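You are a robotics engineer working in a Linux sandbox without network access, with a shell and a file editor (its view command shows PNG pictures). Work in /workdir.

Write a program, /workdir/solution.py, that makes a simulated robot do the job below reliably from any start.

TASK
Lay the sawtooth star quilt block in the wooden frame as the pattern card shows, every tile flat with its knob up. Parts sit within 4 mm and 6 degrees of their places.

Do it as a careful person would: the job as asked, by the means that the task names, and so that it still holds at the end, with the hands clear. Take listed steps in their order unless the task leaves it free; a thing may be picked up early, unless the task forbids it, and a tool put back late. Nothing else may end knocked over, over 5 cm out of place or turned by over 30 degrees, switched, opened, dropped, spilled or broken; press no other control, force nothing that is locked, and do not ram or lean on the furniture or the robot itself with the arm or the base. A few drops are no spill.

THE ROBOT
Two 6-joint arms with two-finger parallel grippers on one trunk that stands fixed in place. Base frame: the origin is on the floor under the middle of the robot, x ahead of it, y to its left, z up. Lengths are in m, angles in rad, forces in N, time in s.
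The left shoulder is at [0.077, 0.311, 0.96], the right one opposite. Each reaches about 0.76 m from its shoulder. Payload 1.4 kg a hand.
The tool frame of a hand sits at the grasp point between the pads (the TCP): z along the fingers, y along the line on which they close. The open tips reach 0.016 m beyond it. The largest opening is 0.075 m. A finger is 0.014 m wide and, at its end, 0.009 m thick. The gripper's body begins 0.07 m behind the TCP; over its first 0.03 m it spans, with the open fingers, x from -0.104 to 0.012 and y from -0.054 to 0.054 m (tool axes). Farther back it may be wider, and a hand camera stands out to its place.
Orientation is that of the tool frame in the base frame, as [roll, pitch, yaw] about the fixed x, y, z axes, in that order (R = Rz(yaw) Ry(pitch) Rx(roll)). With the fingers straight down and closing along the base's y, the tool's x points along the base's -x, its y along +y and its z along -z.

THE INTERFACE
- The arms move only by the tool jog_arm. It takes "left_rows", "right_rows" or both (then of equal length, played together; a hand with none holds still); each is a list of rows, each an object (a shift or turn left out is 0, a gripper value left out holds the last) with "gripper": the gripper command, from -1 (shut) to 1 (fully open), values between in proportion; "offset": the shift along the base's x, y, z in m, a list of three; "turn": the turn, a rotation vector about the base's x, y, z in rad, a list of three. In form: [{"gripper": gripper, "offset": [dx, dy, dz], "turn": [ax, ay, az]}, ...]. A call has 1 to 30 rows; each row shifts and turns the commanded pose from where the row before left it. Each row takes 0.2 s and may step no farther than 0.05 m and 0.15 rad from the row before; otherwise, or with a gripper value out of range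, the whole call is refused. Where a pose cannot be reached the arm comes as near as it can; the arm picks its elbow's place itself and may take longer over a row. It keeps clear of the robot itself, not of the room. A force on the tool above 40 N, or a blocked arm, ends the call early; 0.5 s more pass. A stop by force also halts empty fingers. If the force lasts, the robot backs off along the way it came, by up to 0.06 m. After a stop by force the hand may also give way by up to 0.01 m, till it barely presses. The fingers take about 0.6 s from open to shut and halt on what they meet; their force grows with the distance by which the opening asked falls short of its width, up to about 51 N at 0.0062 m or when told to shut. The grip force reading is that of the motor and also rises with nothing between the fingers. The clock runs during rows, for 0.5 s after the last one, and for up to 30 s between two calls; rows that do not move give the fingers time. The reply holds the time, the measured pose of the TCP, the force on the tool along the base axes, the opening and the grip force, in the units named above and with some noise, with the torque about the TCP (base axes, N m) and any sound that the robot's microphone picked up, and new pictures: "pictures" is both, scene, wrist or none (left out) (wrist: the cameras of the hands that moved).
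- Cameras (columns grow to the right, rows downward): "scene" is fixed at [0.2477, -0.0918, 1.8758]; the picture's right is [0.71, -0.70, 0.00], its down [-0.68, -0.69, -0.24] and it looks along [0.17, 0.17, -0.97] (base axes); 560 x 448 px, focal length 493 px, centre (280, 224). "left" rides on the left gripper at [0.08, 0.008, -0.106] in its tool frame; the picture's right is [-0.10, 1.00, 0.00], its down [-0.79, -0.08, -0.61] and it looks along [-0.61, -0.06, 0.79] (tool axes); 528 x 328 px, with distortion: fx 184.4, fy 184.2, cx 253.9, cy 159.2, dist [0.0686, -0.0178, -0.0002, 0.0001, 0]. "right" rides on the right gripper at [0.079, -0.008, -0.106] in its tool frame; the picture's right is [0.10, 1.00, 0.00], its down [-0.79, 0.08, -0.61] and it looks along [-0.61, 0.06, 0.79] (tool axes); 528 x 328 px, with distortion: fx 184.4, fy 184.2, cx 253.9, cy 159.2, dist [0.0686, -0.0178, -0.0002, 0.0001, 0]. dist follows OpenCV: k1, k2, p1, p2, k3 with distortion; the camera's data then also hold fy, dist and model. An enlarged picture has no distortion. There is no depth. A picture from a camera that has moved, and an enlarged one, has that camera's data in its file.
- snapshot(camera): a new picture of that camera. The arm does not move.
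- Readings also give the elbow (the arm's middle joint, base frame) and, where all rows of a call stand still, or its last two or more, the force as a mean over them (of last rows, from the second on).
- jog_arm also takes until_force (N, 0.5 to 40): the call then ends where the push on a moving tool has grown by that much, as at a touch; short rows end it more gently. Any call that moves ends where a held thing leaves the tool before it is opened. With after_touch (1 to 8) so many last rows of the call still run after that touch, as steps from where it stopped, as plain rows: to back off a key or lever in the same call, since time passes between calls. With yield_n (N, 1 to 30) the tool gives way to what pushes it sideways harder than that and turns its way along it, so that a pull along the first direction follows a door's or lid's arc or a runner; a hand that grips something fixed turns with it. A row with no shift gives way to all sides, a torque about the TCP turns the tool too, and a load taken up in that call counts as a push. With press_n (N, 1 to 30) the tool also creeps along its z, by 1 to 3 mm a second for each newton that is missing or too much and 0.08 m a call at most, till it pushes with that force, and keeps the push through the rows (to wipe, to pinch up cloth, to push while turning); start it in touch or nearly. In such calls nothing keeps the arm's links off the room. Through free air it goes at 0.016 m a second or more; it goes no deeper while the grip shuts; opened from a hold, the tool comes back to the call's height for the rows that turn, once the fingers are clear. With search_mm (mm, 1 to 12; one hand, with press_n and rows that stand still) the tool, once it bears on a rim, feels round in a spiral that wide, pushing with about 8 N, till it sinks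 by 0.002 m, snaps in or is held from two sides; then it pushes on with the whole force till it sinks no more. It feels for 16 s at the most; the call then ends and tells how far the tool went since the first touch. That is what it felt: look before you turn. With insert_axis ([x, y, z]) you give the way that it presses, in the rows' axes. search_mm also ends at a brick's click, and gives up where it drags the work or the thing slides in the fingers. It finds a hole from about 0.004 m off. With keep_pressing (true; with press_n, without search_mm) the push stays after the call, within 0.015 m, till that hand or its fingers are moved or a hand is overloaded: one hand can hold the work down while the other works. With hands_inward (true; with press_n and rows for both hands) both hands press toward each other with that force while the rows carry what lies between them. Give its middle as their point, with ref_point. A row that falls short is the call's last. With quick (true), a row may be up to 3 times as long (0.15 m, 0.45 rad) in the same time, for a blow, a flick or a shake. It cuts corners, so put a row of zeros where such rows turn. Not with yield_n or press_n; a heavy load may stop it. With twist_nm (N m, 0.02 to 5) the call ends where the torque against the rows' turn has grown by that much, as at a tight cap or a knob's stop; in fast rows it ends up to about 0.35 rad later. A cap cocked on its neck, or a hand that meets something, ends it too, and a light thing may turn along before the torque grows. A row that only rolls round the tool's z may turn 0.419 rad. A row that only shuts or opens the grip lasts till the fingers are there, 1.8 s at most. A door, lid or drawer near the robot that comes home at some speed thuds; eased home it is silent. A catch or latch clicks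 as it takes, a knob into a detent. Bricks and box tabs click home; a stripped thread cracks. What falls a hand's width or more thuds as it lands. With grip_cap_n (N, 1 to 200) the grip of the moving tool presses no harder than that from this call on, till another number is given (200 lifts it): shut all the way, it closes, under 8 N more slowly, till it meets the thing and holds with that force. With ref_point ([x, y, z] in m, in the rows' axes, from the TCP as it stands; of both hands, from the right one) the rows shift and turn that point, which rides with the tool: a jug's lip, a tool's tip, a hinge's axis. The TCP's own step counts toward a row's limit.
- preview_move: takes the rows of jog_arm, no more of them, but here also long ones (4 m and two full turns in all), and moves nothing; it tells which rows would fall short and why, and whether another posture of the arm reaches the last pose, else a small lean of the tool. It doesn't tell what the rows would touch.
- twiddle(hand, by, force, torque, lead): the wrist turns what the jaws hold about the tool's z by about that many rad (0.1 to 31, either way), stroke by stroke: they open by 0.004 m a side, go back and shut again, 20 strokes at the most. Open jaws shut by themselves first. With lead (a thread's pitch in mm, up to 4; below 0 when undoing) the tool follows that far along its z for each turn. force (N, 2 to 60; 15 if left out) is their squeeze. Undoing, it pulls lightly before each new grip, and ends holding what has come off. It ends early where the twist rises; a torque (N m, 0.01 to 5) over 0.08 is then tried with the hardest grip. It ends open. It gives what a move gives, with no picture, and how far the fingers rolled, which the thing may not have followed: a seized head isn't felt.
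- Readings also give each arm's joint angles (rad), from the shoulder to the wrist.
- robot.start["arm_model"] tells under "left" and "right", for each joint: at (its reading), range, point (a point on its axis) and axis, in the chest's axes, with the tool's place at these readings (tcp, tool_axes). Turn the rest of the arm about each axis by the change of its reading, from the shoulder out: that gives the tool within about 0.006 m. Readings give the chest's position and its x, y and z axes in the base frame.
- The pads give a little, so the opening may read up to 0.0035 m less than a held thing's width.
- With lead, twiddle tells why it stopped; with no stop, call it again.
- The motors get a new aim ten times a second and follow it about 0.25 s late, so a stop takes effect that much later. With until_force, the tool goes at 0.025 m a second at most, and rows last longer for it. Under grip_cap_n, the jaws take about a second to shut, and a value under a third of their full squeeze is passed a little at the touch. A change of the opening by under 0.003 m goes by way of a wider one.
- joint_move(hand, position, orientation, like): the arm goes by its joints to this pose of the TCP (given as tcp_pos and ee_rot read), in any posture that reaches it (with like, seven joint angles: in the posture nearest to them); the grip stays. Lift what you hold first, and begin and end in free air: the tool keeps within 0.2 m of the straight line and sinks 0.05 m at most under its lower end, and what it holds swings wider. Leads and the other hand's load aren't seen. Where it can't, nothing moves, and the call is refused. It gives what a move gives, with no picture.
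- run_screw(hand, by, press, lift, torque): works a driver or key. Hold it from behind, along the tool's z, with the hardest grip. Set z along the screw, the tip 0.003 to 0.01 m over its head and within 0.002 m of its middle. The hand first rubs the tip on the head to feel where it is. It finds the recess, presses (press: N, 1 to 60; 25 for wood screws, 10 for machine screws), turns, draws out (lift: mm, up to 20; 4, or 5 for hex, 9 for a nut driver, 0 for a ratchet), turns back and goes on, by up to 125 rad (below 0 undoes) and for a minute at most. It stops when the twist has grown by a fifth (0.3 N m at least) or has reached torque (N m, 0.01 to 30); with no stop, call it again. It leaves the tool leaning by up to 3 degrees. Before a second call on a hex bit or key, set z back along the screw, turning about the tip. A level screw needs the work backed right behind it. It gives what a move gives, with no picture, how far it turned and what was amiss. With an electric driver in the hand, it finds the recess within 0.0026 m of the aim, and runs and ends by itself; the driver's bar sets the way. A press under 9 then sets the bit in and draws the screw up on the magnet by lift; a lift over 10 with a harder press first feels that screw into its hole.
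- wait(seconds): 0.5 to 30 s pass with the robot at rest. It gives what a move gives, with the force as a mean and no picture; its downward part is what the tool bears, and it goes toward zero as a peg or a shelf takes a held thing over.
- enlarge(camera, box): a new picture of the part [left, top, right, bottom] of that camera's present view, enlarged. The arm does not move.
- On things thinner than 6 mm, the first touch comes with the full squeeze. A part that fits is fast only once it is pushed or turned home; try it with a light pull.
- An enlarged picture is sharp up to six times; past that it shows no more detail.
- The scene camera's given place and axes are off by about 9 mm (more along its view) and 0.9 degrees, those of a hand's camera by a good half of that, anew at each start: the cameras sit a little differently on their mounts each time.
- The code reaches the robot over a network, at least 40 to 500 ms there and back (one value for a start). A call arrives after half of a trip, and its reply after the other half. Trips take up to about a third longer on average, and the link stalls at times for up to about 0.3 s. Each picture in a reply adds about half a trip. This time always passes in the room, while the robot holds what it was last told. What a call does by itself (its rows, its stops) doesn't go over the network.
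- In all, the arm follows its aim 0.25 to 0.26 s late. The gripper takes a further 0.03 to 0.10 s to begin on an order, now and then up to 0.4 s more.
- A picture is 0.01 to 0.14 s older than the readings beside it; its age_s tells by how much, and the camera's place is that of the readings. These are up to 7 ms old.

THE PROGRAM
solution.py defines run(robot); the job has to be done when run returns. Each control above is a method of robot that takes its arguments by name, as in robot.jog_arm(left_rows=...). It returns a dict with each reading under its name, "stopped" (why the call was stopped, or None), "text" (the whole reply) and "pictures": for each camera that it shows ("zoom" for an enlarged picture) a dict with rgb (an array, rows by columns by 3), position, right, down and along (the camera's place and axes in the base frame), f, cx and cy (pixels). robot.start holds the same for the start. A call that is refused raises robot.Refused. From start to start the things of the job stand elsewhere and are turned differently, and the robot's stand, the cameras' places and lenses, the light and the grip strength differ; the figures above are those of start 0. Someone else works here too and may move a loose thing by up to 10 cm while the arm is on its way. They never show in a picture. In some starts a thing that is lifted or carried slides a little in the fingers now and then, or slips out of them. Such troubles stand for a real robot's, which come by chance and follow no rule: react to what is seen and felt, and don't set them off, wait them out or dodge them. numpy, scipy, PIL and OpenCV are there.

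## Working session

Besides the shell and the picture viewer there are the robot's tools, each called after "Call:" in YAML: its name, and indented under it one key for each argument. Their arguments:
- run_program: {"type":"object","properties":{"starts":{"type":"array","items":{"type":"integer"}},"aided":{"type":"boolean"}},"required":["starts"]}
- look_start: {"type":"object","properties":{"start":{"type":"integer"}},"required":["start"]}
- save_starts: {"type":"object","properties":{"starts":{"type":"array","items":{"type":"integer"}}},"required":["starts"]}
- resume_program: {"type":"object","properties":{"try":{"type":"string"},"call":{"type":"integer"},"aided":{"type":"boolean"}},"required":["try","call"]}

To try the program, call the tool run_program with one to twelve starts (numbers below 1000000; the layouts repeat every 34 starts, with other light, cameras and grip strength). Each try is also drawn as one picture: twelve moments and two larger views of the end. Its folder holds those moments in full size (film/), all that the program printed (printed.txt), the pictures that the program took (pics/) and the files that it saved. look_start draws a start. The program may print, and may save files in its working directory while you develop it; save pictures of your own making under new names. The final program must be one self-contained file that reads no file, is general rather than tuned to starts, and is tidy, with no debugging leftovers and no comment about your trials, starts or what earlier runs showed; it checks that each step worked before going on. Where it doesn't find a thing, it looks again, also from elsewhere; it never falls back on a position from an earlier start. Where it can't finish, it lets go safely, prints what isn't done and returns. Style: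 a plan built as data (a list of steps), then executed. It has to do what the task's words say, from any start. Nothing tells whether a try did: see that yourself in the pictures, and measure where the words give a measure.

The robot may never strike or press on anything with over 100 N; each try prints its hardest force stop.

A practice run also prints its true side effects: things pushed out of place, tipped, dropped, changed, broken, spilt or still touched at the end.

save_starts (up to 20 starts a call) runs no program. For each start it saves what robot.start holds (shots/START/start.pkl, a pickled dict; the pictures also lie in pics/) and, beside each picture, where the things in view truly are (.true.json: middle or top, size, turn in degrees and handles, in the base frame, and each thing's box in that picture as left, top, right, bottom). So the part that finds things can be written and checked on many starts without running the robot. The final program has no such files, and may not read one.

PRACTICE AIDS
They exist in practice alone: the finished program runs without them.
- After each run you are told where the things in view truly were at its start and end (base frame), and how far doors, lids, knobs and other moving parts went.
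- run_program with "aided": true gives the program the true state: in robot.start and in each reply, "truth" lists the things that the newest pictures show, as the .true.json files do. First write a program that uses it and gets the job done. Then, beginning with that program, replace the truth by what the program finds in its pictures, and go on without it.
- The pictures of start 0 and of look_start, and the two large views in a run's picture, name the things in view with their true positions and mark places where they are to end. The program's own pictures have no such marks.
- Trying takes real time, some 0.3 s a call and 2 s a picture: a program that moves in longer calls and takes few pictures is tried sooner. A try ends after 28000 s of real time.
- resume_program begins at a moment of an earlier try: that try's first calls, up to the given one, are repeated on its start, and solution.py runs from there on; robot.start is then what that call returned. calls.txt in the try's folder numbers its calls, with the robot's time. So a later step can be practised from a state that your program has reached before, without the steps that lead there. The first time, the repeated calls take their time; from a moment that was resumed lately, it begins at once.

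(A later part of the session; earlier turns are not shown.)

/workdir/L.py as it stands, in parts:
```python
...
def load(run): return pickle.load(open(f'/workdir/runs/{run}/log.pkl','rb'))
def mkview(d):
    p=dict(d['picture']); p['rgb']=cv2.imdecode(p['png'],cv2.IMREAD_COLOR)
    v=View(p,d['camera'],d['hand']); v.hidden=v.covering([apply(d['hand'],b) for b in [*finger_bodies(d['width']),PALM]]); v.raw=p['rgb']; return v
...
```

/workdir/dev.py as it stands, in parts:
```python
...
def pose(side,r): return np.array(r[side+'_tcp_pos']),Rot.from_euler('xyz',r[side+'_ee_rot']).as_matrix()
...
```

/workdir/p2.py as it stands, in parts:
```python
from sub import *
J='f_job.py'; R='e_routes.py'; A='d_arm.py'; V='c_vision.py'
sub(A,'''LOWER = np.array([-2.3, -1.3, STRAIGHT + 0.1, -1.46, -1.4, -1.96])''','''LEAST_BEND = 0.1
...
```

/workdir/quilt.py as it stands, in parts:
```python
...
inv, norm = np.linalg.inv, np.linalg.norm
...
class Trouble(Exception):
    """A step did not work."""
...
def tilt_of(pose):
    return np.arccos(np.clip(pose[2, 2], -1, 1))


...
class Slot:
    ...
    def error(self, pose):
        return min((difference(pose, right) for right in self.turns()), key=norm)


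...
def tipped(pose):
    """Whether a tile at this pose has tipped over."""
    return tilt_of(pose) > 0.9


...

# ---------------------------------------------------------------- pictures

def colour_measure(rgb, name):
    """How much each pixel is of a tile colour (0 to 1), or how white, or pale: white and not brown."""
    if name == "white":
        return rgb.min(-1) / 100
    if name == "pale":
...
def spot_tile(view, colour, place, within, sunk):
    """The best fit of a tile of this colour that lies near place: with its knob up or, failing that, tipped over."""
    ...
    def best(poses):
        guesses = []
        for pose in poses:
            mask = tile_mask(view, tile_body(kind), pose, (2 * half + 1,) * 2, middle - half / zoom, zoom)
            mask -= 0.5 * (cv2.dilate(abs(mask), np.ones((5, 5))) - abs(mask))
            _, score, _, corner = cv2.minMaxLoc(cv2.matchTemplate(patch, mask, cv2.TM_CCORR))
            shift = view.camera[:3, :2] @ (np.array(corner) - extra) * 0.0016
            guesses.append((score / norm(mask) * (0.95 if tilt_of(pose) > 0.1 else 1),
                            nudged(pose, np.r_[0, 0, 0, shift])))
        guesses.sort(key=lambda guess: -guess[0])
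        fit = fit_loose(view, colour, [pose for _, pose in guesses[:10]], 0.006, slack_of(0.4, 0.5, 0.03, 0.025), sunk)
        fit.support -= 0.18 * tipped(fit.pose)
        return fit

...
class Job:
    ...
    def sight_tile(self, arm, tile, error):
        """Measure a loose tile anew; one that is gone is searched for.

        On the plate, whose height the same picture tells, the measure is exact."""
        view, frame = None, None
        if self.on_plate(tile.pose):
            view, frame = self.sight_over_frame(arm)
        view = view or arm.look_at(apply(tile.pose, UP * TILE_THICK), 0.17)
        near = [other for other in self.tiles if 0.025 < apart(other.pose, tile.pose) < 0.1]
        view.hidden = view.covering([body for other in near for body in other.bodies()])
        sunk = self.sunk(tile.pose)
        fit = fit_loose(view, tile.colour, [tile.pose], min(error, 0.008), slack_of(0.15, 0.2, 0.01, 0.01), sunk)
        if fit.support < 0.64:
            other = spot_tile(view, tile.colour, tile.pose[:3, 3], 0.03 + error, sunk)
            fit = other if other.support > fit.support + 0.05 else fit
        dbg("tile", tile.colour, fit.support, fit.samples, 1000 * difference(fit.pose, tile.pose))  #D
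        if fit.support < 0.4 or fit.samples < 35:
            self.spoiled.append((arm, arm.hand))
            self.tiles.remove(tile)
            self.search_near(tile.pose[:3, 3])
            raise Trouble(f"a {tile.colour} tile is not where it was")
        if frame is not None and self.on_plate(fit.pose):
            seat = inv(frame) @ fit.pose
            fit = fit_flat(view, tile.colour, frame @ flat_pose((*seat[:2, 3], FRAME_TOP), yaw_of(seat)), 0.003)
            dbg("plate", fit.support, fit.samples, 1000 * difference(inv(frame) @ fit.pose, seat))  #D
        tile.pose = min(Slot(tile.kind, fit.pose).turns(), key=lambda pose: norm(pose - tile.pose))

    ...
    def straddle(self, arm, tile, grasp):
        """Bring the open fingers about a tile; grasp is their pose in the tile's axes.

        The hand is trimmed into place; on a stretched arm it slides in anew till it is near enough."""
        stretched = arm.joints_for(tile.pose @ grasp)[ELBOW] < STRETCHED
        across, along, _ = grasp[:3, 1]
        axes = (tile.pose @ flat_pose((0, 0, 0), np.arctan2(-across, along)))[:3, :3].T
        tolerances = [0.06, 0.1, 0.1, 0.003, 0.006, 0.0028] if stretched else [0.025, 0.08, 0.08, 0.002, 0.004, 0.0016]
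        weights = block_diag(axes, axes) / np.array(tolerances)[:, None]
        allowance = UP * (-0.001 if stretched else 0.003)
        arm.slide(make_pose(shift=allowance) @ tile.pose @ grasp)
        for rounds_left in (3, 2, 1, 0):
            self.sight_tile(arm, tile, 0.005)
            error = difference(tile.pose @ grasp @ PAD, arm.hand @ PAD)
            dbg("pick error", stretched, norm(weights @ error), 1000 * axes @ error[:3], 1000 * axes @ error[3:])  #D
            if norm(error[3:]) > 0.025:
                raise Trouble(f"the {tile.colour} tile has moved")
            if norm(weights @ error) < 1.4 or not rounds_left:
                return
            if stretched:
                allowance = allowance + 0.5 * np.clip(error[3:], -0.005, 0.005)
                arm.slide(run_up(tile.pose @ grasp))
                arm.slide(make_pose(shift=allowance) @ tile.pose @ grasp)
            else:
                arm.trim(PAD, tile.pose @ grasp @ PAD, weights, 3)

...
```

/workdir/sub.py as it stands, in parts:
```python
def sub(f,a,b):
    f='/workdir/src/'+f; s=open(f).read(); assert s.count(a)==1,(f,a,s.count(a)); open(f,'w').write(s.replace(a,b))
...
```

View /workdir/v/a.png

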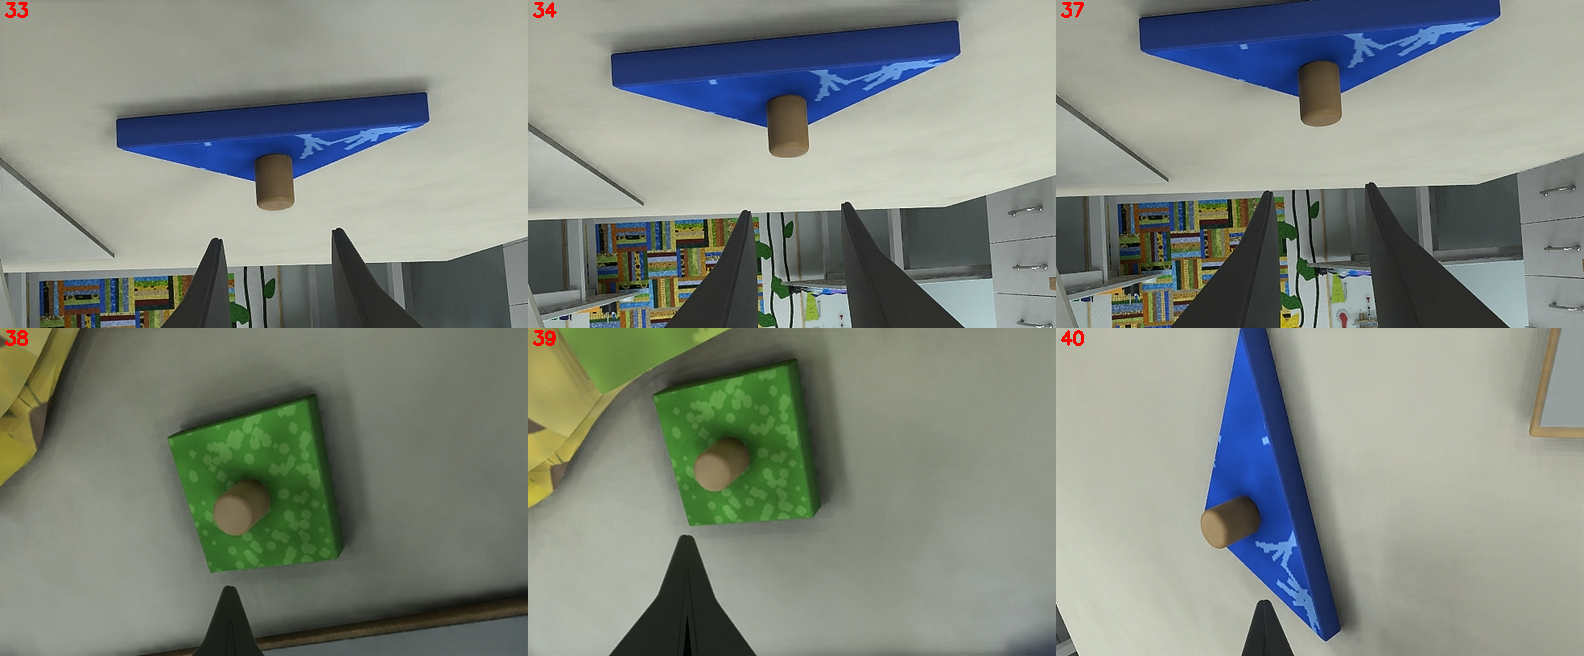

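```bash
cd /workdir && cat src/e_routes.py
```

```text
# ---------------------------------------------------------------- choosing grasps and routes

HEADINGS = np.arange(24) * np.pi / 12
LEANS = np.radians([-38, -30, -20, -10, 0, 6, 12, 18, 24, 30, 35, 40, 44, 47])
HOVER = 0.03            # of a hand over its place at a tile
OPENING = 0.03          # of the fingers about a knob
PAD = make_pose(shift=(0, 0, 0.009))    # where the fingers hold a knob, in the tool frame
RELAY_COST = 2.5        # of setting a tile down on its way, to take it anew
FAR = 0.62              # from the nearer arm's root
EASY, HARDEST = 2.8, 5.5    # a tile that costs more to grasp is first drawn in, or moved aside

# Shoves: the way of the fingertips, outward, to the left and up. The shut fingers draw a tile by the top of its
# knob or sweep it by the knob's side; where that is out of reach, one open finger drags it by its nearest corner.
# A draw is short, so that a tile which catches on something is not tipped over.
DRAW, SWEEPS, DRAGS = 0, (1, -1), (2, -2)       # to the left, to the right
STROKES = {DRAW: np.array([(0.011, 0, 0.02), (0.011, 0, 0.012), (-0.005, 0, 0.012)]),
           **{way: np.array([(0.007, -0.023, 0.005), (0.007, -0.009, 0.005), (-0.007, 0.026, 0.005)]) * (1, way, 1)
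              for way in SWEEPS},
           **{way: np.array([(0, 0, 0.012), (0, 0, 0), (-0.012, 0.016 * way, 0)]) for way in DRAGS}}
# Their variants: to which side the hand is rolled, how it slants, a shift of the stroke, and a cost.
VARIANTS = {DRAW: [(side, 0, (-short, 0, short / 4), 500 * short) for short in (0, 0.004) for side in (1, -1)],
            **{way: [(way, 0.3, (0, 0, 0), -0.8), (way, 0.15, (0, 0, 0), -0.4), (way, 0, (0, 0, 0), 0),
                     (way, 0, (-0.003, 0, 0.004), 2)] for way in SWEEPS},
            **{way: [(side, 0, (0, 0, 0), 2.5) for side in (1, -1)] for way in DRAGS}}
SHOVE_PRESS = 0.008     # so much lower the fingers aim while they rest on a tile
SHOVE_LEANS = np.radians([25, 35, 40, 45, 48, 51, 54, 56, 58, 60, 62, 64, 66])


def grasp_pose(heading, lean):
    """The hand's pose in a tile's axes: the pads on the knob, the tips just over the tile."""
    tips = (FINGER[0][0] - PAD[2, 3]) * np.cos(lean) + FINGER_NEAR * abs(np.sin(lean))
    return hand_pose((0, 0, TILE_THICK + 0.0025 + tips), heading, lean) @ inv(PAD)


def pinches(kind):
    """The hand's poses in a tile's axes with the pads on its two faces, the tips just short of the knob."""
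    corners, _, outs = tile_sides(kind)
    poses = [hand_pose(UP * TILE_THICK / 2, heading, np.pi / 2)
             @ make_pose((0, 0, roll), -UP * (FINGER[0][0] + KNOB_RADIUS + 0.003))
             for heading in HEADINGS for roll in (np.pi / 2, -np.pi / 2)]
    return np.array([pose for pose in poses if ((apply(pose, PAD[:3, 3]) - corners) * outs).sum(1).max() < 0])


def aslant(kind, grip):
    """The pose in which a pinched tile stands on its far edge, so that it falls flat when let go."""
    pose = make_pose(np.cross(UP, grip[2, :3]) * 0.7)
    return raised(pose, 0.003 - apply(pose, tile_body(kind))[:, 2].min())


def run_up(hand):
    """The pose from which a hand slides in to this one: higher, and the farther back the more it leans."""
    return make_pose(shift=UP * HOVER - hand[:3, 2] * [0.02, 0.02, 0]) @ hand


def squeezed(grip):
    """A tile's pose in the tool frame once the pads have centred its knob and set it straight between them."""
    middle = make_pose(shift=UP * (TILE_THICK + KNOB_TOP) / 2)
    knob = grip @ middle
    return nudged(knob, np.r_[np.cross(knob[:3, 2], (0, -knob[1, 2], 0)), 0, -knob[1, 3], 0]) @ inv(middle)


def shoves(arm, tile, way):
    """The hand's poses in shoves of a tile, by the point of the stroke, the variant and the lean.

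    The hand is rolled on its side, where it reaches farther."""
    spot, finger, leans = apply(tile.pose, UP * TILE_THICK), 0.0, SHOVE_LEANS
    if way in DRAGS:
        corners = apply(tile.pose, prism(0.5 * OUTLINES[tile.kind], TILE_THICK, TILE_THICK))
        spot = corners[norm(corners - ROOTS[arm.side], axis=1).argmin()]
        finger, leans = WIDEST / 2 + FINGER[0][2], leans + 0.1
    x, y, _ = spot - ROOTS[arm.side]
    return np.array([[[flat_pose(spot, np.arctan2(y, x) + side * slant) @ hand_pose(point + shift, 0, lean)
                       @ make_pose((0, 0, side * np.pi / 2), (-finger, 0, -FINGER[0][0]))
                       for lean in leans] for side, slant, shift, _ in VARIANTS[way]] for point in STROKES[way]])


GRASPS = np.array([[grasp_pose(heading, lean) for lean in LEANS] for heading in HEADINGS])
FRONT = PALM[4:] * [1, 0.88, 1]      # the palm is narrower while the fingers are not wide open
BULK = np.vstack([CAMERA, *np.linspace(FRONT, np.roll(FRONT, 1, 0), 3, endpoint=False)])
TIPS = np.array([(x, sign * (OPENING / 2 + thick / 2), z) for z, far, thick in FINGER[:2]
                 for x in (far, FINGER_NEAR) for sign in (1, -1)])


@dataclass
class Room:
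    """What a hand has to keep clear of."""
    frame: np.ndarray
    card: np.ndarray
    tiles: list         # their poses
    spoiled: list       # the arms and poses with which something has failed

    def clearance(self, points):
        """How far the points stay off the board, the frame, the tiles and the card."""
        x, y, z = np.moveaxis(apply(inv(self.frame), points), -1, 0)
        clear = np.minimum(z, np.maximum(np.maximum(abs(x), abs(y)) - FRAME_OUTER, z - FRAME_TOP))
        for pose in self.tiles:
            off = points - pose[:3, 3]
            clear = np.minimum(clear, np.maximum(norm(off[..., :2], axis=-1) - 0.025, off[..., 2] - KNOB_TOP))
        if self.card is not None:
            x, y, z = np.moveaxis(apply(inv(self.card), points), -1, 0)
            clear = np.minimum(clear, np.max([abs(y) - 1.4 * CARD_BLOCK, x - 0.8 * CARD_BLOCK, z], 0))
        return clear

    def cost(self, arm, hands, fineness=4):
        """How awkward each of these poses is for an arm; infinite if it cannot take it."""
        joints = arm.calibration.joints(arm.side, hands)
        easy = np.clip(joints, LOWER + [0.3, 0.2, 0, 0.3, 0.3, 0.3], UPPER - 0.3)
        cost = 6 * ((joints - easy) ** 2).sum(-1) + joints[..., 4:] ** 2 @ [0.6, 0.06] + 3 * (1 + hands[..., 2, 2])
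        idle = arm.calibration.idle_bend(arm.side, joints)
        bend = np.sqrt(np.maximum((joints[..., ELBOW] - STRAIGHT) ** 2 - idle ** 2, 0))
        cost += fineness * np.maximum(WELL_BENT - STRAIGHT - bend, 0) ** 2
        cost[((joints < LOWER) | (joints > UPPER)).any(-1) | (bend < LEAST_BEND)] = np.inf
        reached = np.isfinite(cost)
        hands = hands[reached]
        axes, places = np.swapaxes(hands[:, :3, :3], 1, 2), hands[:, None, :3, 3]
        clear = np.minimum(self.clearance(BULK @ axes + places).min(-1), off_stand(hands))
        crowding = np.where(clear > 0.002, 2 * np.maximum(1 - clear / 0.03, 0) ** 2, np.inf)
        for pose in self.tiles:
            off = TIPS @ axes + places - apply(pose, UP * KNOB_TOP)
            crowding += 2 * ((norm(off[..., :2], axis=-1) < KNOB_RADIUS + 0.006) & (off[..., 2] < 0.003)).any(-1)
        for other, pose in self.spoiled:
            if other is arm:
                crowding += 1.5 * np.exp(-norm((hands - pose) * [2, 2, 2, 25], axis=(1, 2)) ** 2)
        cost[reached] += crowding + 150 * behind_stand(hands)
        return cost

    def slot_cost(self, arm, hands):
        """The same at a slot, where the hand has to be set finely, and has a poor view if it leans far."""
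        return self.cost(arm, hands, 12) + 14 * np.maximum(hands[..., 2, 2] + np.cos(0.61), 0) / np.sin(0.61)

    def grasp_cost(self, arms, pose):
        return min(self.cost(arm, pose @ GRASPS).min() for arm in arms)

    def shove_cost(self, arm, tile, way):
        """The same for the shoves of a tile, with a cost for each other tile that they would push."""
        hands = shoves(arm, tile, way)
        start, end = hands[[0, -1]][..., :3, 3]
        pushed = sum(norm(end + 0.3 * (end - start) - other[:3, 3], axis=-1) < 0.04 for other in self.tiles)
        return self.cost(arm, hands).max(0) + 1.5 * pushed + np.array([[extra] for *_, extra in VARIANTS[way]])

    def best_shover(self, arms, tile, way):
        """The least cost of such a shove, and the arm that has it."""
        return min(((self.shove_cost(arm, tile, way).min(), arm) for arm in arms), key=lambda option: option[0])

    def ways_aside(self, arms, pose):
        """The sweep and the drag toward the nearest place where a tile can be grasped; inward is the harder way."""
        def remoteness(shift):
            return self.grasp_cost(arms, make_pose(shift=(*shift, 0)) @ pose) + np.abs(shift) @ [300, 8]

        _, left = min(product((0, -0.03, -0.06, -0.12), np.arange(-0.275, 0.3, 0.05)), key=remoteness)
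        return [ways[int(left < 0)] for ways in (SWEEPS, DRAGS)]


class Routes:
    """The least costs of getting a tile into a slot.

    It goes in from the first of the spots, the frame's plate; the others serve on the way there,
    and for a tile that is not due yet."""

    def __init__(self, arms, room, slot, spots, due, plate_free):
        self.room, self.due = room, due
        self.goals = room.frame @ np.array(slot.turns())
        self.rests = np.array([[flat_pose(place, yaw) for yaw in HEADINGS] for place, _ in spots])
        self.inserting = {arm: room.slot_cost(arm, self.goals[:, None, None] @ GRASPS).min(0) for arm in arms}
        turned = (np.arange(len(HEADINGS))[:, None] + np.arange(len(HEADINGS))) % len(HEADINGS)
        # Costs by spot, the tile's yaw, the grasp's heading and its lean.
        at_spots = {arm: room.cost(arm, self.rests[:, :1, None] @ GRASPS)[:, turned] for arm in arms}
        relays = RELAY_COST + np.array([[extra] for _, extra in spots])

        def lying(onward):
            """By spot and yaw, the cost from there on."""
            return np.minimum(relays + np.min([(at_spots[arm] + onward[arm]).min((2, 3)) for arm in arms], 0), 100)

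        def carrying():
            """By arm and grasp, the cost of setting the tile down and from there on."""
            return {arm: (at_spots[arm] + self.lying[..., None, None]).min((0, 1)) for arm in arms}

        self.lying, straight_in = np.full(self.rests.shape[:2], 100.0), lying(self.inserting)[0]
        for _ in range(3):
            self.lying = lying(carrying())
            self.lying[0] = np.minimum(self.lying[0], straight_in)
        if not due:
            self.lying[0] = 1000
            self.lying[0] = lying(carrying())[0] if plate_free else 1000
        self.carrying = carrying()

    def onward(self, arm, from_plate):
        """The cost of the rest of the way, by the grasp with which an arm takes the tile."""
        return np.minimum(self.carrying[arm], self.inserting[arm] if from_plate and self.due else np.inf)

    def destination(self, arm, exact):
        """Where the arm best puts the tile that it holds, and whether that is the slot."""
        inserting = self.room.slot_cost(arm, self.goals @ inv(arm.grip)) + (0 if exact and self.due else np.inf)
        resting = self.room.cost(arm, self.rests @ inv(arm.grip)) + self.lying
        costs = np.r_[inserting, resting.ravel()]
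        if not np.isfinite(costs.min()):
            raise Trouble("there is nowhere to put the tile")
        best = costs.argmin()
        return [*self.goals, *self.rests.reshape(-1, 4, 4)][best], best < len(self.goals)
```

```bash
cd /workdir && rm -rf src_ctx13a && cp -r src src_ctx13a && cat > e1.py <<'E'
from sub import *
sub('f_job.py','''            if norm(error[3:]) > 0.025:
                raise Trouble(f"the {tile.colour} tile has moved")
''','''            if norm(error[3:]) > 0.025 or norm(error[:3]) > 0.35:
                self.spoiled.append((arm, arm.hand))
                raise Trouble(f"the {tile.colour} tile is not between the fingers")
''')
sub('f_job.py','''        if fit.support < 0.64:
            other = spot_tile(view, tile.colour, tile.pose[:3, 3], 0.03 + error, sunk)
            fit = other if other.support > fit.support + 0.05 else fit
''','''        credit = fit.support - TIPPED_DOUBT * tipped(fit.pose)
        if credit < 0.64 or tipped(fit.pose):
            other = spot_tile(view, tile.colour, tile.pose[:3, 3], 0.03 + error, sunk)
            fit = other if other.support > credit + 0.05 else fit
''')
sub('c_vision.py','''        fit.support -= 0.18 * tipped(fit.pose)''','''        fit.support -= TIPPED_DOUBT * tipped(fit.pose)''')
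sub('c_vision.py','''# ---------------------------------------------------------------- pictures

''','''# ---------------------------------------------------------------- pictures

TIPPED_DOUBT = 0.18     # so much better a fit has to be for a tile to count as tipped over


''')
E
python3 e1.py && python3 build.py && cat > t92.py <<'E'
from L import *
log=load('035_start213')
v=mkview(log['views'][38])
f=spot_tile(v,'green',np.array([0.4503,-0.386,0.75]),0.045,False)
print(f.support,f.samples,f.pose[:3,3],np.degrees(tilt_of(f.pose)))
E
OMP_NUM_THREADS=1 python3 t92.py; cp quilt.py solution.py
```

```text
0.7808790221936006 140 [ 0.45 -0.39  0.74] 1.1050115034812125
```

Call:
run_program:
  starts: [220,221,222,223,224,225,226,227,228,229,230,231]

```text
start 220: the program ran to its end; ended at 1013 s after 825 calls; force stops 0; side effects: none; picture: runs/036_start220/film.png
truly, at the start (base frame, m): quilt block frame middle [0.37, -0.04, 0.755], turned -90.0 degrees; square tile middle [0.286, 0.191, 0.76], turned -94.0 degrees; square tile middle [0.369, -0.227, 0.76], turned 141.0 degrees; square tile middle [0.528, -0.081, 0.76], turned 121.0 degrees; square tile middle [0.564, -0.176, 0.757], turned -122.0 degrees; large triangle tile middle [0.288, 0.342, 0.754], turned -84.0 degrees; large triangle tile middle [0.239, -0.342, 0.76], turned 150.0 degrees; large triangle tile middle [0.609, 0.126, 0.752], turned 111.0 degrees; large triangle tile middle [0.616, -0.361, 0.752], turned -116.0 degrees; small triangle tile middle [0.416, 0.222, 0.76], turned 159.0 degrees; small triangle tile middle [0.196, 0.001, 0.752], turned -146.0 degrees; small triangle tile middle [0.637, 0.236, 0.752], turned 90.0 degrees; small triangle tile middle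 [0.338, -0.315, 0.76], turned -160.0 degrees; small triangle tile middle [0.252, -0.215, 0.76], turned 18.0 degrees; small triangle tile middle [0.472, 0.12, 0.76], turned 148.0 degrees; small triangle tile middle [0.384, -0.398, 0.757], turned 120.0 degrees
truly, at the end (base frame, m): quilt block frame middle [0.37, -0.04, 0.755], turned -90.0 degrees; square tile middle [0.302, 0.027, 0.766], turned -90.0 degrees; square tile middle [0.439, 0.028, 0.766], turned -180.0 degrees; square tile middle [0.302, -0.109, 0.766], turned -180.0 degrees; square tile middle [0.439, -0.108, 0.766], turned -90.0 degrees; large triangle tile middle [0.371, 0.027, 0.766], turned -180.0 degrees; large triangle tile middle [0.439, -0.04, 0.766], turned 90.0 degrees; large triangle tile middle [0.371, -0.107, 0.766], turned 0.0 degrees; large triangle tile middle [0.304, -0.041, 0.766], turned -90.0 degrees; small triangle tile middle [0.394, 0.027, 0.766], turned -180.0 degrees; small triangle tile middle [0.303, -0.017, 0.766], turned -90.0 degrees; small triangle tile middle [0.347, -0.107, 0.766], turned 0.0 degrees; small triangle tile middle [0.438, -0.063, 0.766], turned 88.0 degrees; small triangle tile middle [0.347, 0.027, 0.766], turned -180.0 degrees; small triangle tile middle [0.304, -0.064, 0.766], turned -89.0 degrees; small triangle tile middle [0.438, -0.017, 0.766], turned 89.0 degrees
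The block is laid.

start 221: the program ran to its end; ended at 1355 s after 898 calls; force stops 0; side effects: none; picture: runs/036_start221/film.png
truly, at the start (base frame, m): quilt block frame middle [0.368, -0.043, 0.755], turned -95.0 degrees; square tile middle [0.299, 0.221, 0.757], turned -159.0 degrees; square tile middle [0.622, -0.228, 0.757], turned -134.0 degrees; square tile middle [0.373, 0.228, 0.752], turned 79.0 degrees; square tile middle [0.594, -0.45, 0.76], turned 33.0 degrees; large triangle tile middle [0.623, 0.054, 0.752], turned 70.0 degrees; large triangle tile middle [0.261, -0.411, 0.755], turned 135.0 degrees; large triangle tile middle [0.442, 0.139, 0.76], turned -41.0 degrees; large triangle tile middle [0.398, -0.517, 0.752], turned 175.0 degrees; small triangle tile middle [0.287, 0.14, 0.76], turned -92.0 degrees; small triangle tile middle [0.41, -0.312, 0.76], turned 10.0 degrees; small triangle tile middle [0.527, 0.244, 0.752], turned 94.0 degrees; small triangle tile middle [0.455, -0.433, 0.76], turned 97.0 degrees; small triangle tile middle [0.457, -0.204, 0.76], turned 147.0 degrees; small triangle tile middle [0.57, -0.064, 0.76], turned -65.0 degrees; small triangle tile middle [0.624, -0.13, 0.752], turned 180.0 degrees
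truly, at the end (base frame, m): quilt block frame middle [0.368, -0.043, 0.755], turned -95.0 degrees; square tile middle [0.306, 0.031, 0.766], turned 175.0 degrees; square tile middle [0.43, -0.117, 0.766], turned -95.0 degrees; square tile middle [0.442, 0.019, 0.766], turned -5.0 degrees; square tile middle [0.294, -0.105, 0.766], turned 85.0 degrees; large triangle tile middle [0.363, -0.11, 0.766], turned -5.0 degrees; large triangle tile middle [0.302, -0.037, 0.766], turned -95.0 degrees; large triangle tile middle [0.436, -0.049, 0.766], turned 85.0 degrees; large triangle tile middle [0.374, 0.025, 0.766], turned 175.0 degrees; small triangle tile middle [0.303, -0.013, 0.766], turned -95.0 degrees; small triangle tile middle [0.398, 0.022, 0.766], turned 176.0 degrees; small triangle tile middle [0.338, -0.107, 0.766], turned -5.0 degrees; small triangle tile middle [0.433, -0.073, 0.766], turned 85.0 degrees; small triangle tile middle [0.439, -0.025, 0.766], turned 85.0 degrees; small triangle tile middle [0.299, -0.061, 0.766], turned -96.0 degrees; small triangle tile middle [0.386, -0.112, 0.766], turned -6.0 degrees
Trying again: the yellow tile has slid in the fingers.
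Trying again: the blue tile has slid in the fingers.
Trying again: the blue tile has slid in the fingers.
The block is laid.

start 222: the program ran to its end; ended at 1074 s after 871 calls; force stops 0; side effects: none; picture: runs/036_start222/film.png
truly, at the start (base frame, m): quilt block frame middle [0.47, -0.04, 0.755], turned -90.0 degrees; square tile middle [0.499, 0.31, 0.758], turned -62.0 degrees; square tile middle [0.551, -0.239, 0.76], turned 136.0 degrees; square tile middle [0.67, 0.152, 0.757], turned 152.0 degrees; square tile middle [0.647, -0.109, 0.76], turned 19.0 degrees; large triangle tile middle [0.518, 0.233, 0.76], turned 7.0 degrees; large triangle tile middle [0.37, -0.398, 0.756], turned 27.0 degrees; large triangle tile middle [0.693, -0.015, 0.752], turned -97.0 degrees; large triangle tile middle [0.625, -0.351, 0.76], turned -147.0 degrees; small triangle tile middle [0.371, 0.261, 0.76], turned 24.0 degrees; small triangle tile middle [0.459, -0.219, 0.76], turned -89.0 degrees; small triangle tile middle [0.74, 0.31, 0.752], turned 54.0 degrees; small triangle tile middle [0.518, -0.319, 0.76], turned 47.0 degrees; small triangle tile middle [0.337, -0.269, 0.76], turned -103.0 degrees; small triangle tile middle [0.462, 0.13, 0.76], turned 160.0 degrees; small triangle tile middle [0.701, -0.257, 0.752], turned 169.0 degrees
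truly, at the end (base frame, m): quilt block frame middle [0.47, -0.04, 0.755], turned -90.0 degrees; square tile middle [0.538, 0.028, 0.766], turned 180.0 degrees; square tile middle [0.402, 0.028, 0.766], turned 180.0 degrees; square tile middle [0.538, -0.108, 0.766], turned 90.0 degrees; square tile middle [0.401, -0.107, 0.766], turned 0.0 degrees; large triangle tile middle [0.402, -0.039, 0.766], turned -90.0 degrees; large triangle tile middle [0.537, -0.04, 0.766], turned 89.0 degrees; large triangle tile middle [0.469, -0.108, 0.766], turned 0.0 degrees; large triangle tile middle [0.471, 0.028, 0.766], turned 180.0 degrees; small triangle tile middle [0.403, -0.016, 0.766], turned -90.0 degrees; small triangle tile middle [0.494, 0.027, 0.766], turned 180.0 degrees; small triangle tile middle [0.446, -0.107, 0.766], turned 0.0 degrees; small triangle tile middle [0.536, -0.064, 0.766], turned 90.0 degrees; small triangle tile middle [0.537, -0.016, 0.766], turned 89.0 degrees; small triangle tile middle [0.447, 0.027, 0.766], turned 180.0 degrees; small triangle tile middle [0.493, -0.107, 0.766], turned -1.0 degrees
The block is laid.

start 223: the program ran to its end; ended at 1517 s after 1091 calls; force stops 0; side effects: none; picture: runs/036_start223/film.png
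truly, at the start (base frame, m): quilt block frame middle [0.47, -0.09, 0.755], turned -90.0 degrees; square tile middle [0.669, 0.155, 0.757], turned -69.0 degrees; square tile middle [0.525, -0.36, 0.76], turned -102.0 degrees; square tile middle [0.659, -0.051, 0.758], turned -170.0 degrees; square tile middle [0.625, -0.219, 0.76], turned 160.0 degrees; large triangle tile middle [0.425, 0.191, 0.76], turned -151.0 degrees; large triangle tile middle [0.363, -0.453, 0.752], turned 179.0 degrees; large triangle tile middle [0.558, 0.083, 0.76], turned 19.0 degrees; large triangle tile middle [0.635, -0.34, 0.76], turned -57.0 degrees; small triangle tile middle [0.391, 0.278, 0.751], turned 143.0 degrees; small triangle tile middle [0.469, -0.28, 0.76], turned -115.0 degrees; small triangle tile middle [0.293, 0.237, 0.752], turned -143.0 degrees; small triangle tile middle [0.658, -0.123, 0.757], turned -105.0 degrees; small triangle tile middle [0.305, 0.073, 0.739], turned -114.0 degrees; small triangle tile middle [0.647, 0.303, 0.752], turned -158.0 degrees; small triangle tile middle [0.459, -0.459, 0.756], turned -39.0 degrees
truly, at the end (base frame, m): quilt block frame middle [0.469, -0.09, 0.755], turned -90.0 degrees; square tile middle [0.401, -0.158, 0.766], turned -90.0 degrees; square tile middle [0.538, -0.022, 0.766], turned -90.0 degrees; square tile middle [0.538, -0.158, 0.766], turned -180.0 degrees; square tile middle [0.401, -0.022, 0.766], turned -180.0 degrees; large triangle tile middle [0.47, -0.157, 0.766], turned 0.0 degrees; large triangle tile middle [0.537, -0.089, 0.766], turned 91.0 degrees; large triangle tile middle [0.47, -0.022, 0.766], turned -180.0 degrees; large triangle tile middle [0.402, -0.091, 0.766], turned -90.0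 degrees; small triangle tile middle [0.401, -0.066, 0.766], turned -90.0 degrees; small triangle tile middle [0.536, -0.114, 0.766], turned 90.0 degrees; small triangle tile middle [0.493, -0.023, 0.766], turned -180.0 degrees; small triangle tile middle [0.445, -0.157, 0.766], turned 0.0 degrees; small triangle tile middle [0.537, -0.067, 0.766], turned 91.0 degrees; small triangle tile middle [0.402, -0.113, 0.766], turned -88.0 degrees; small triangle tile middle [0.445, -0.023, 0.766], turned -180.0 degrees
Trying again: the green tile has left the fingers.
Trying again: the green tile has slid in the fingers.
Trying again: the red tile cannot be lined up.
Trying again: the left arm cannot get at the blue tile.
Trying again: the blue tile has slid in the fingers.
Trying again: the left arm cannot get at the blue tile.
The block is laid.

start 224: the program ran to its end; ended at 1177 s after 810 calls; force stops 0; side effects: none; picture: runs/036_start224/film.png
truly, at the start (base frame, m): quilt block frame middle [0.47, -0.19, 0.755], turned -90.0 degrees; square tile middle [0.321, 0.083, 0.758], turned 37.0 degrees; square tile middle [0.678, -0.191, 0.756], turned -51.0 degrees; square tile middle [0.534, 0.084, 0.76], turned 145.0 degrees; square tile middle [0.685, -0.349, 0.752], turned 174.0 degrees; large triangle tile middle [0.344, 0.163, 0.758], turned 168.0 degrees; large triangle tile middle [0.345, -0.548, 0.758], turned 80.0 degrees; large triangle tile middle [0.675, 0.072, 0.752], turned -87.0 degrees; large triangle tile middle [0.64, -0.486, 0.76], turned 71.0 degrees; small triangle tile middle [0.606, 0.158, 0.76], turned 173.0 degrees; small triangle tile middle [0.558, -0.513, 0.76], turned 87.0 degrees; small triangle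 tile middle [0.593, 0.009, 0.76], turned 44.0 degrees; small triangle tile middle [0.494, -0.446, 0.76], turned -139.0 degrees; small triangle tile middle [0.364, -0.348, 0.76], turned -80.0 degrees; small triangle tile middle [0.505, -0.018, 0.76], turned 83.0 degrees; small triangle tile middle [0.464, -0.521, 0.76], turned 97.0 degrees
truly, at the end (base frame, m): quilt block frame middle [0.47, -0.19, 0.755], turned -90.0 degrees; square tile middle [0.538, -0.122, 0.766], turned 0.0 degrees; square tile middle [0.538, -0.258, 0.766], turned -90.0 degrees; square tile middle [0.402, -0.122, 0.766], turned 90.0 degrees; square tile middle [0.401, -0.257, 0.766], turned -180.0 degrees; large triangle tile middle [0.47, -0.122, 0.766], turned -180.0 degrees; large triangle tile middle [0.537, -0.19, 0.766], turned 90.0 degrees; large triangle tile middle [0.468, -0.258, 0.766], turned 0.0 degrees; large triangle tile middle [0.403, -0.189, 0.766], turned -90.0 degrees; small triangle tile middle [0.446, -0.257, 0.766], turned 0.0 degrees; small triangle tile middle [0.494, -0.123, 0.766], turned 180.0 degrees; small triangle tile middle [0.403, -0.166, 0.766], turned -90.0 degrees; small triangle tile middle [0.537, -0.214, 0.766], turned 90.0 degrees; small triangle tile middle [0.447, -0.123, 0.766], turned -180.0 degrees; small triangle tile middle [0.403, -0.213, 0.766], turned -90.0 degrees; small triangle tile middle [0.537, -0.166, 0.766], turned 89.0 degrees
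Trying again: a green tile is not where it was.
The block is laid.

start 225: the program ran to its end; ended at 1355 s after 829 calls; force stops 0; side effects: none; picture: runs/036_start225/film.png
truly, at the start (base frame, m): quilt block frame middle [0.47, -0.04, 0.755], turned -90.0 degrees; square tile middle [0.326, 0.191, 0.759], turned 28.0 degrees; square tile middle [0.595, -0.352, 0.76], turned -40.0 degrees; square tile middle [0.535, 0.252, 0.76], turned -159.0 degrees; square tile middle [0.667, -0.19, 0.757], turned 3.0 degrees; large triangle tile middle [0.532, 0.353, 0.752], turned -18.0 degrees; large triangle tile middle [0.337, -0.32, 0.76], turned 56.0 degrees; large triangle tile middle [0.659, 0.128, 0.759], turned 114.0 degrees; large triangle tile middle [0.678, 0.023, 0.754], turned 154.0 degrees; small triangle tile middle [0.308, 0.304, 0.75], turned -168.0 degrees; small triangle tile middle [0.518, -0.419, 0.752], turned -144.0 degrees; small triangle tile middle [0.468, 0.244, 0.76], turned -174.0 degrees; small triangle tile middle [0.526, -0.237, 0.76], turned -177.0 degrees; small triangle tile middle [0.426, -0.21, 0.76], turned 4.0 degrees; small triangle tile middle [0.462, 0.13, 0.76], turned 160.0 degrees; small triangle tile middle [0.714, -0.295, 0.752], turned 140.0 degrees
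truly, at the end (base frame, m): quilt block frame middle [0.47, -0.04, 0.755], turned -90.0 degrees; square tile middle [0.402, 0.028, 0.766], turned 90.0 degrees; square tile middle [0.402, -0.108, 0.766], turned 0.0 degrees; square tile middle [0.538, 0.028, 0.766], turned 180.0 degrees; square tile middle [0.538, -0.108, 0.766], turned 0.0 degrees; large triangle tile middle [0.47, 0.027, 0.766], turned 180.0 degrees; large triangle tile middle [0.538, -0.041, 0.766], turned 90.0 degrees; large triangle tile middle [0.403, -0.04, 0.766], turned -90.0 degrees; large triangle tile middle [0.47, -0.107, 0.766], turned 0.0 degrees; small triangle tile middle [0.446, -0.106, 0.766], turned 0.0 degrees; small triangle tile middle [0.494, 0.027, 0.766], turned -180.0 degrees; small triangle tile middle [0.403, -0.016, 0.766], turned -90.0 degrees; small triangle tile middle [0.537, -0.064, 0.766], turned 90.0 degrees; small triangle tile middle [0.538, -0.017, 0.766], turned 90.0 degrees; small triangle tile middle [0.446, 0.028, 0.766], turned 180.0 degrees; small triangle tile middle [0.494, -0.107, 0.766], turned -2.0 degrees
The block is laid.

start 226: the program ran to its end; ended at 1169 s after 893 calls; force stops 0; side effects: none; picture: runs/036_start226/film.png
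truly, at the start (base frame, m): quilt block frame middle [0.47, -0.09, 0.755], turned -90.0 degrees; square tile middle [0.519, 0.184, 0.76], turned -20.0 degrees; square tile middle [0.604, -0.366, 0.76], turned -172.0 degrees; square tile middle [0.429, 0.077, 0.76], turned 179.0 degrees; square tile middle [0.698, -0.373, 0.752], turned 176.0 degrees; large triangle tile middle [0.449, 0.185, 0.76], turned -85.0 degrees; large triangle tile middle [0.529, -0.375, 0.76], turned 95.0 degrees; large triangle tile middle [0.618, 0.277, 0.755], turned -29.0 degrees; large triangle tile middle [0.677, -0.203, 0.752], turned 32.0 degrees; small triangle tile middle [0.356, 0.276, 0.752], turned -175.0 degrees; small triangle tile middle [0.36, -0.28, 0.76], turned -98.0 degrees; small triangle tile middle [0.516, 0.262, 0.756], turned -70.0 degrees; small triangle tile middle [0.451, -0.439, 0.757], turned 169.0 degrees; small triangle tile middle [0.699, -0.301, 0.752], turned -5.0 degrees; small triangle tile middle [0.628, -0.017, 0.76], turned -44.0 degrees; small triangle tile middle [0.525, -0.268, 0.76], turned -75.0 degrees
truly, at the end (base frame, m): quilt block frame middle [0.47, -0.09, 0.755], turned -90.0 degrees; square tile middle [0.402, -0.158, 0.766], turned -90.0 degrees; square tile middle [0.402, -0.022, 0.766], turned 180.0 degrees; square tile middle [0.538, -0.022, 0.766], turned 180.0 degrees; square tile middle [0.538, -0.158, 0.766], turned 180.0 degrees; large triangle tile middle [0.47, -0.022, 0.766], turned 180.0 degrees; large triangle tile middle [0.538, -0.09, 0.766], turned 90.0 degrees; large triangle tile middle [0.403, -0.09, 0.766], turned -90.0 degrees; large triangle tile middle [0.47, -0.158, 0.766], turned 0.0 degrees; small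 triangle tile middle [0.446, -0.157, 0.766], turned 0.0 degrees; small triangle tile middle [0.537, -0.113, 0.766], turned 90.0 degrees; small triangle tile middle [0.403, -0.066, 0.766], turned -89.0 degrees; small triangle tile middle [0.493, -0.023, 0.766], turned 180.0 degrees; small triangle tile middle [0.446, -0.023, 0.766], turned 180.0 degrees; small triangle tile middle [0.494, -0.157, 0.766], turned -1.0 degrees; small triangle tile middle [0.538, -0.067, 0.766], turned 90.0 degrees
Trying again: the red tile has slid in the fingers.
The block is laid.

start 227: the program ran to its end; ended at 1484 s after 1020 calls; force stops 0; side effects: none; picture: runs/036_start227/film.png
truly, at the start (base frame, m): quilt block frame middle [0.52, -0.09, 0.755], turned -90.0 degrees; square tile middle [0.367, 0.005, 0.757], turned 23.0 degrees; square tile middle [0.695, -0.101, 0.76], turned 103.0 degrees; square tile middle [0.505, 0.095, 0.76], turned 60.0 degrees; square tile middle [0.674, -0.286, 0.76], turned -47.0 degrees; large triangle tile middle [0.499, 0.185, 0.76], turned -85.0 degrees; large triangle tile middle [0.38, -0.421, 0.76], turned -111.0 degrees; large triangle tile middle [0.529, 0.303, 0.752], turned -30.0 degrees; large triangle tile middle [0.525, -0.447, 0.757], turned -13.0 degrees; small triangle tile middle [0.373, 0.136, 0.757], turned 64.0 degrees; small triangle tile middle [0.747, -0.211, 0.752], turned -33.0 degrees; small triangle tile middle [0.754, 0.162, 0.752], turned 67.0 degrees; small triangle tile middle [0.682, -0.36, 0.76], turned 14.0 degrees; small triangle tile middle [0.414, -0.248, 0.76], turned -80.0 degrees; small triangle tile middle [0.581, 0.057, 0.76], turned -177.0 degrees; small triangle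 tile middle [0.563, -0.362, 0.76], turned -103.0 degrees
truly, at the end (base frame, m): quilt block frame middle [0.52, -0.09, 0.755], turned -90.0 degrees; square tile middle [0.588, -0.022, 0.766], turned -90.0 degrees; square tile middle [0.588, -0.158, 0.766], turned 90.0 degrees; square tile middle [0.452, -0.022, 0.766], turned 90.0 degrees; square tile middle [0.451, -0.158, 0.766], turned 0.0 degrees; large triangle tile middle [0.521, -0.158, 0.766], turned 0.0 degrees; large triangle tile middle [0.519, -0.023, 0.766], turned 180.0 degrees; large triangle tile middle [0.452, -0.09, 0.766], turned -90.0 degrees; large triangle tile middle [0.587, -0.09, 0.766], turned 89.0 degrees; small triangle tile middle [0.587, -0.113, 0.766], turned 90.0 degrees; small triangle tile middle [0.452, -0.067, 0.766], turned -89.0 degrees; small triangle tile middle [0.496, -0.158, 0.766], turned 0.0 degrees; small triangle tile middle [0.543, -0.023, 0.766], turned -180.0 degrees; small triangle tile middle [0.587, -0.066, 0.766], turned 89.0 degrees; small triangle tile middle [0.544, -0.157, 0.766], turned -1.0 degrees; small triangle tile middle [0.496, -0.023, 0.766], turned 180.0 degrees
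Trying again: the yellow tile does not go in.
The block is laid.

start 228: the program ran to its end; ended at 1358 s after 917 calls; force stops 0; side effects: none; picture: runs/036_start228/film.png
truly, at the start (base frame, m): quilt block frame middle [0.47, -0.14, 0.755], turned -90.0 degrees; square tile middle [0.44, 0.104, 0.76], turned 86.0 degrees; square tile middle [0.477, -0.429, 0.76], turned 69.0 degrees; square tile middle [0.336, 0.24, 0.752], turned 110.0 degrees; square tile middle [0.647, -0.128, 0.76], turned -81.0 degrees; large triangle tile middle [0.424, 0.195, 0.76], turned 0.0 degrees; large triangle tile middle [0.379, -0.415, 0.76], turned -96.0 degrees; large triangle tile middle [0.554, 0.107, 0.76], turned 33.0 degrees; large triangle tile middle [0.502, -0.315, 0.76], turned 114.0 degrees; small triangle tile middle [0.37, 0.013, 0.76], turned -118.0 degrees; small triangle tile middle [0.689, -0.221, 0.752], turned 9.0 degrees; small triangle tile middle [0.711, 0.078, 0.752], turned -95.0 degrees; small triangle tile middle [0.679, -0.456, 0.751], turned 48.0 degrees; small triangle tile middle [0.691, -0.286, 0.752], turned -9.0 degrees; small triangle tile middle [0.655, 0.172, 0.759], turned -90.0 degrees; small triangle tile middle [0.328, -0.312, 0.76], turned -66.0 degrees
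truly, at the end (base frame, m): quilt block frame middle [0.441, -0.149, 0.755], turned -91.0 degrees; square tile middle [0.374, -0.079, 0.766], turned 89.0 degrees; square tile middle [0.511, -0.082, 0.766], turned 89.0 degrees; square tile middle [0.371, -0.216, 0.766], turned 89.0 degrees; square tile middle [0.508, -0.219, 0.766], turned 179.0 degrees; large triangle tile middle [0.374, -0.148, 0.766], turned -91.0 degrees; large triangle tile middle [0.443, -0.081, 0.766], turned 179.0 degrees; large triangle tile middle [0.44, -0.216, 0.766], turned -1.0 degrees; large triangle tile middle [0.509, -0.15, 0.766], turned 89.0 degrees; small triangle tile middle [0.508, -0.174, 0.766], turned 89.0 degrees; small triangle tile middle [0.375, -0.126, 0.766], turned -91.0 degrees; small triangle tile middle [0.416, -0.215, 0.766], turned -1.0 degrees; small triangle tile middle [0.467, -0.083, 0.766], turned 179.0 degrees; small triangle tile middle [0.464, -0.217, 0.766], turned -2.0 degrees; small triangle tile middle [0.418, -0.082, 0.766], turned 179.0 degrees; small triangle tile middle [0.509, -0.127, 0.766], turned 88.0 degrees
Trying again: the yellow tile has slid in the fingers.
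The block is laid.

start 229: the program ran to its end; ended at 1324 s after 991 calls; force stops 0; side effects: none; picture: runs/036_start229/film.png
truly, at the start (base frame, m): quilt block frame middle [0.47, -0.04, 0.755], turned -90.0 degrees; square tile middle [0.659, 0.036, 0.758], turned 64.0 degrees; square tile middle [0.531, -0.279, 0.76], turned 101.0 degrees; square tile middle [0.392, 0.135, 0.76], turned 6.0 degrees; square tile middle [0.559, -0.206, 0.76], turned 168.0 degrees; large triangle tile middle [0.316, 0.102, 0.757], turned 98.0 degrees; large triangle tile middle [0.318, -0.395, 0.755], turned 98.0 degrees; large triangle tile middle [0.729, 0.218, 0.752], turned -107.0 degrees; large triangle tile middle [0.643, -0.13, 0.76], turned 177.0 degrees; small triangle tile middle [0.437, 0.358, 0.752], turned 119.0 degrees; small triangle tile middle [0.689, -0.227, 0.752], turned -141.0 degrees; small triangle tile middle [0.539, 0.171, 0.76], turned -88.0 degrees; small triangle tile middle [0.403, -0.293, 0.76], turned 167.0 degrees; small triangle tile middle [0.329, -0.225, 0.76], turned 130.0 degrees; small triangle tile middle [0.353, 0.342, 0.752], turned 3.0 degrees; small triangle tile middle [0.633, -0.342, 0.76], turned 78.0 degrees
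truly, at the end (base frame, m): quilt block frame middle [0.47, -0.04, 0.755], turned -90.0 degrees; square tile middle [0.538, -0.108, 0.766], turned 90.0 degrees; square tile middle [0.538, 0.028, 0.766], turned 180.0 degrees; square tile middle [0.402, 0.028, 0.766], turned 0.0 degrees; square tile middle [0.402, -0.108, 0.766], turned -180.0 degrees; large triangle tile middle [0.538, -0.039, 0.766], turned 90.0 degrees; large triangle tile middle [0.471, 0.028, 0.766], turned 180.0 degrees; large triangle tile middle [0.469, -0.108, 0.766], turned 0.0 degrees; large triangle tile middle [0.403, -0.039, 0.766], turned -90.0 degrees; small triangle tile middle [0.403, -0.016, 0.766], turned -90.0 degrees; small triangle tile middle [0.446, -0.107, 0.766], turned 0.0 degrees; small triangle tile middle [0.494, 0.027, 0.766], turned 180.0 degrees; small triangle tile middle [0.538, -0.064, 0.766], turned 90.0 degrees; small triangle tile middle [0.538, -0.016, 0.766], turned 90.0 degrees; small triangle tile middle [0.403, -0.063, 0.766], turned -89.0 degrees; small triangle tile middle [0.446, 0.027, 0.766], turned 179.0 degrees
Trying again: the yellow tile has slid in the fingers.
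Trying again: the yellow tile has slid in the fingers.
The block is laid.

start 230: the program ran to its end; ended at 1473 s after 1169 calls; force stops 0; side effects: none; picture: runs/036_start230/film.png
truly, at the start (base frame, m): quilt block frame middle [0.52, -0.09, 0.755], turned -90.0 degrees; square tile middle [0.371, -0.138, 0.758], turned 82.0 degrees; square tile middle [0.774, -0.264, 0.752], turned 87.0 degrees; square tile middle [0.557, 0.247, 0.76], turned 134.0 degrees; square tile middle [0.547, -0.285, 0.76], turned 5.0 degrees; large triangle tile middle [0.54, 0.095, 0.76], turned 164.0 degrees; large triangle tile middle [0.381, -0.418, 0.761], turned -63.0 degrees; large triangle tile middle [0.735, 0.051, 0.752], turned 130.0 degrees; large triangle tile middle [0.651, -0.365, 0.76], turned 94.0 degrees; small triangle tile middle [0.353, 0.172, 0.751], turned -151.0 degrees; small triangle tile middle [0.751, -0.12, 0.752], turned 110.0 degrees; small triangle tile middle [0.668, -0.155, 0.76], turned 162.0 degrees; small triangle tile middle [0.739, -0.425, 0.752], turned 6.0 degrees; small triangle tile middle [0.536, -0.449, 0.757], turned -22.0 degrees; small triangle tile middle [0.369, 0.013, 0.758], turned -173.0 degrees; small triangle tile middle [0.474, -0.285, 0.76], turned 72.0 degrees
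truly, at the end (base frame, m): quilt block frame middle [0.52, -0.09, 0.755], turned -90.0 degrees; square tile middle [0.451, -0.022, 0.766], turned 0.0 degrees; square tile middle [0.588, -0.158, 0.766], turned -90.0 degrees; square tile middle [0.452, -0.158, 0.766], turned 89.0 degrees; square tile middle [0.588, -0.022, 0.766], turned 0.0 degrees; large triangle tile middle [0.452, -0.09, 0.766], turned -90.0 degrees; large triangle tile middle [0.587, -0.089, 0.766], turned 90.0 degrees; large triangle tile middle [0.521, -0.157, 0.766], turned -1.0 degrees; large triangle tile middle [0.519, -0.023, 0.766], turned 180.0 degrees; small triangle tile middle [0.453, -0.066, 0.766], turned -90.0 degrees; small triangle tile middle [0.586, -0.113, 0.766], turned 90.0 degrees; small triangle tile middle [0.544, -0.023, 0.766], turned -180.0 degrees; small triangle tile middle [0.828, -0.395, 0.752], turned 6.0 degrees; small triangle tile middle [0.453, -0.114, 0.766], turned -90.0 degrees; small triangle tile middle [0.495, -0.023, 0.766], turned 180.0 degrees; small triangle tile middle [0.586, -0.067, 0.766], turned 90.0 degrees
Trying again: a yellow tile is not where it was.
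Trying again: the left arm was stopped: stopped in row 5 (left hand): the arm was blocked; the commanded pose is now the measured one.
Trying again: the green tile is not between the fingers.
Trying again: a green tile is not where it was.
Trying again: the yellow tile is not between the fingers.
Trying again: no yellow tile was found that a hand can get at.
Trying again: no yellow tile was found that a hand can get at.
Not laid: yellow small.

start 231: the program ran to its end; ended at 1240 s after 840 calls; force stops 0; side effects: none; picture: runs/036_start231/film.png
truly, at the start (base frame, m): quilt block frame middle [0.366, -0.04, 0.755], turned -91.0 degrees; square tile middle [0.536, 0.119, 0.76], turned 161.0 degrees; square tile middle [0.435, -0.292, 0.76], turned -46.0 degrees; square tile middle [0.522, 0.318, 0.756], turned 86.0 degrees; square tile middle [0.611, -0.168, 0.752], turned -124.0 degrees; large triangle tile middle [0.267, 0.236, 0.76], turned -148.0 degrees; large triangle tile middle [0.295, -0.312, 0.76], turned 75.0 degrees; large triangle tile middle [0.613, 0.178, 0.752], turned -92.0 degrees; large triangle tile middle [0.58, -0.063, 0.754], turned -140.0 degrees; small triangle tile middle [0.354, 0.348, 0.752], turned 109.0 degrees; small triangle tile middle [0.605, -0.24, 0.752], turned 180.0 degrees; small triangle tile middle [0.449, 0.163, 0.76], turned -16.0 degrees; small triangle tile middle [0.242, -0.212, 0.76], turned 173.0 degrees; small triangle tile middle [0.38, -0.405, 0.757], turned -29.0 degrees; small triangle tile middle [0.248, 0.154, 0.76], turned 73.0 degrees; small triangle tile middle [0.495, -0.387, 0.759], turned -166.0 degrees
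truly, at the end (base frame, m): quilt block frame middle [0.366, -0.04, 0.755], turned -91.0 degrees; square tile middle [0.297, -0.107, 0.766], turned 89.0 degrees; square tile middle [0.435, 0.028, 0.766], turned -1.0 degrees; square tile middle [0.299, 0.029, 0.766], turned -91.0 degrees; square tile middle [0.433, -0.109, 0.766], turned -91.0 degrees; large triangle tile middle [0.365, 0.028, 0.766], turned 180.0 degrees; large triangle tile middle [0.433, -0.041, 0.766], turned 89.0 degrees; large triangle tile middle [0.298, -0.038, 0.766], turned -91.0 degrees; large triangle tile middle [0.365, -0.107, 0.766], turned -1.0 degrees; small triangle tile middle [0.389, 0.028, 0.766], turned -178.0 degrees; small triangle tile middle [0.341, -0.106, 0.766], turned -1.0 degrees; small triangle tile middle [0.299, -0.015, 0.766], turned -90.0 degrees; small triangle tile middle [0.432, -0.065, 0.766], turned 89.0 degrees; small triangle tile middle [0.433, -0.017, 0.766], turned 89.0 degrees; small triangle tile middle [0.389, -0.107, 0.766], turned -2.0 degrees; small triangle tile middle [0.343, 0.028, 0.766], turned 180.0 degrees
Trying again: the right arm was stopped: stopped in row 18 (right hand): the held thing left the tool; the commanded pose is now the measured one.
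The block is laid.
```

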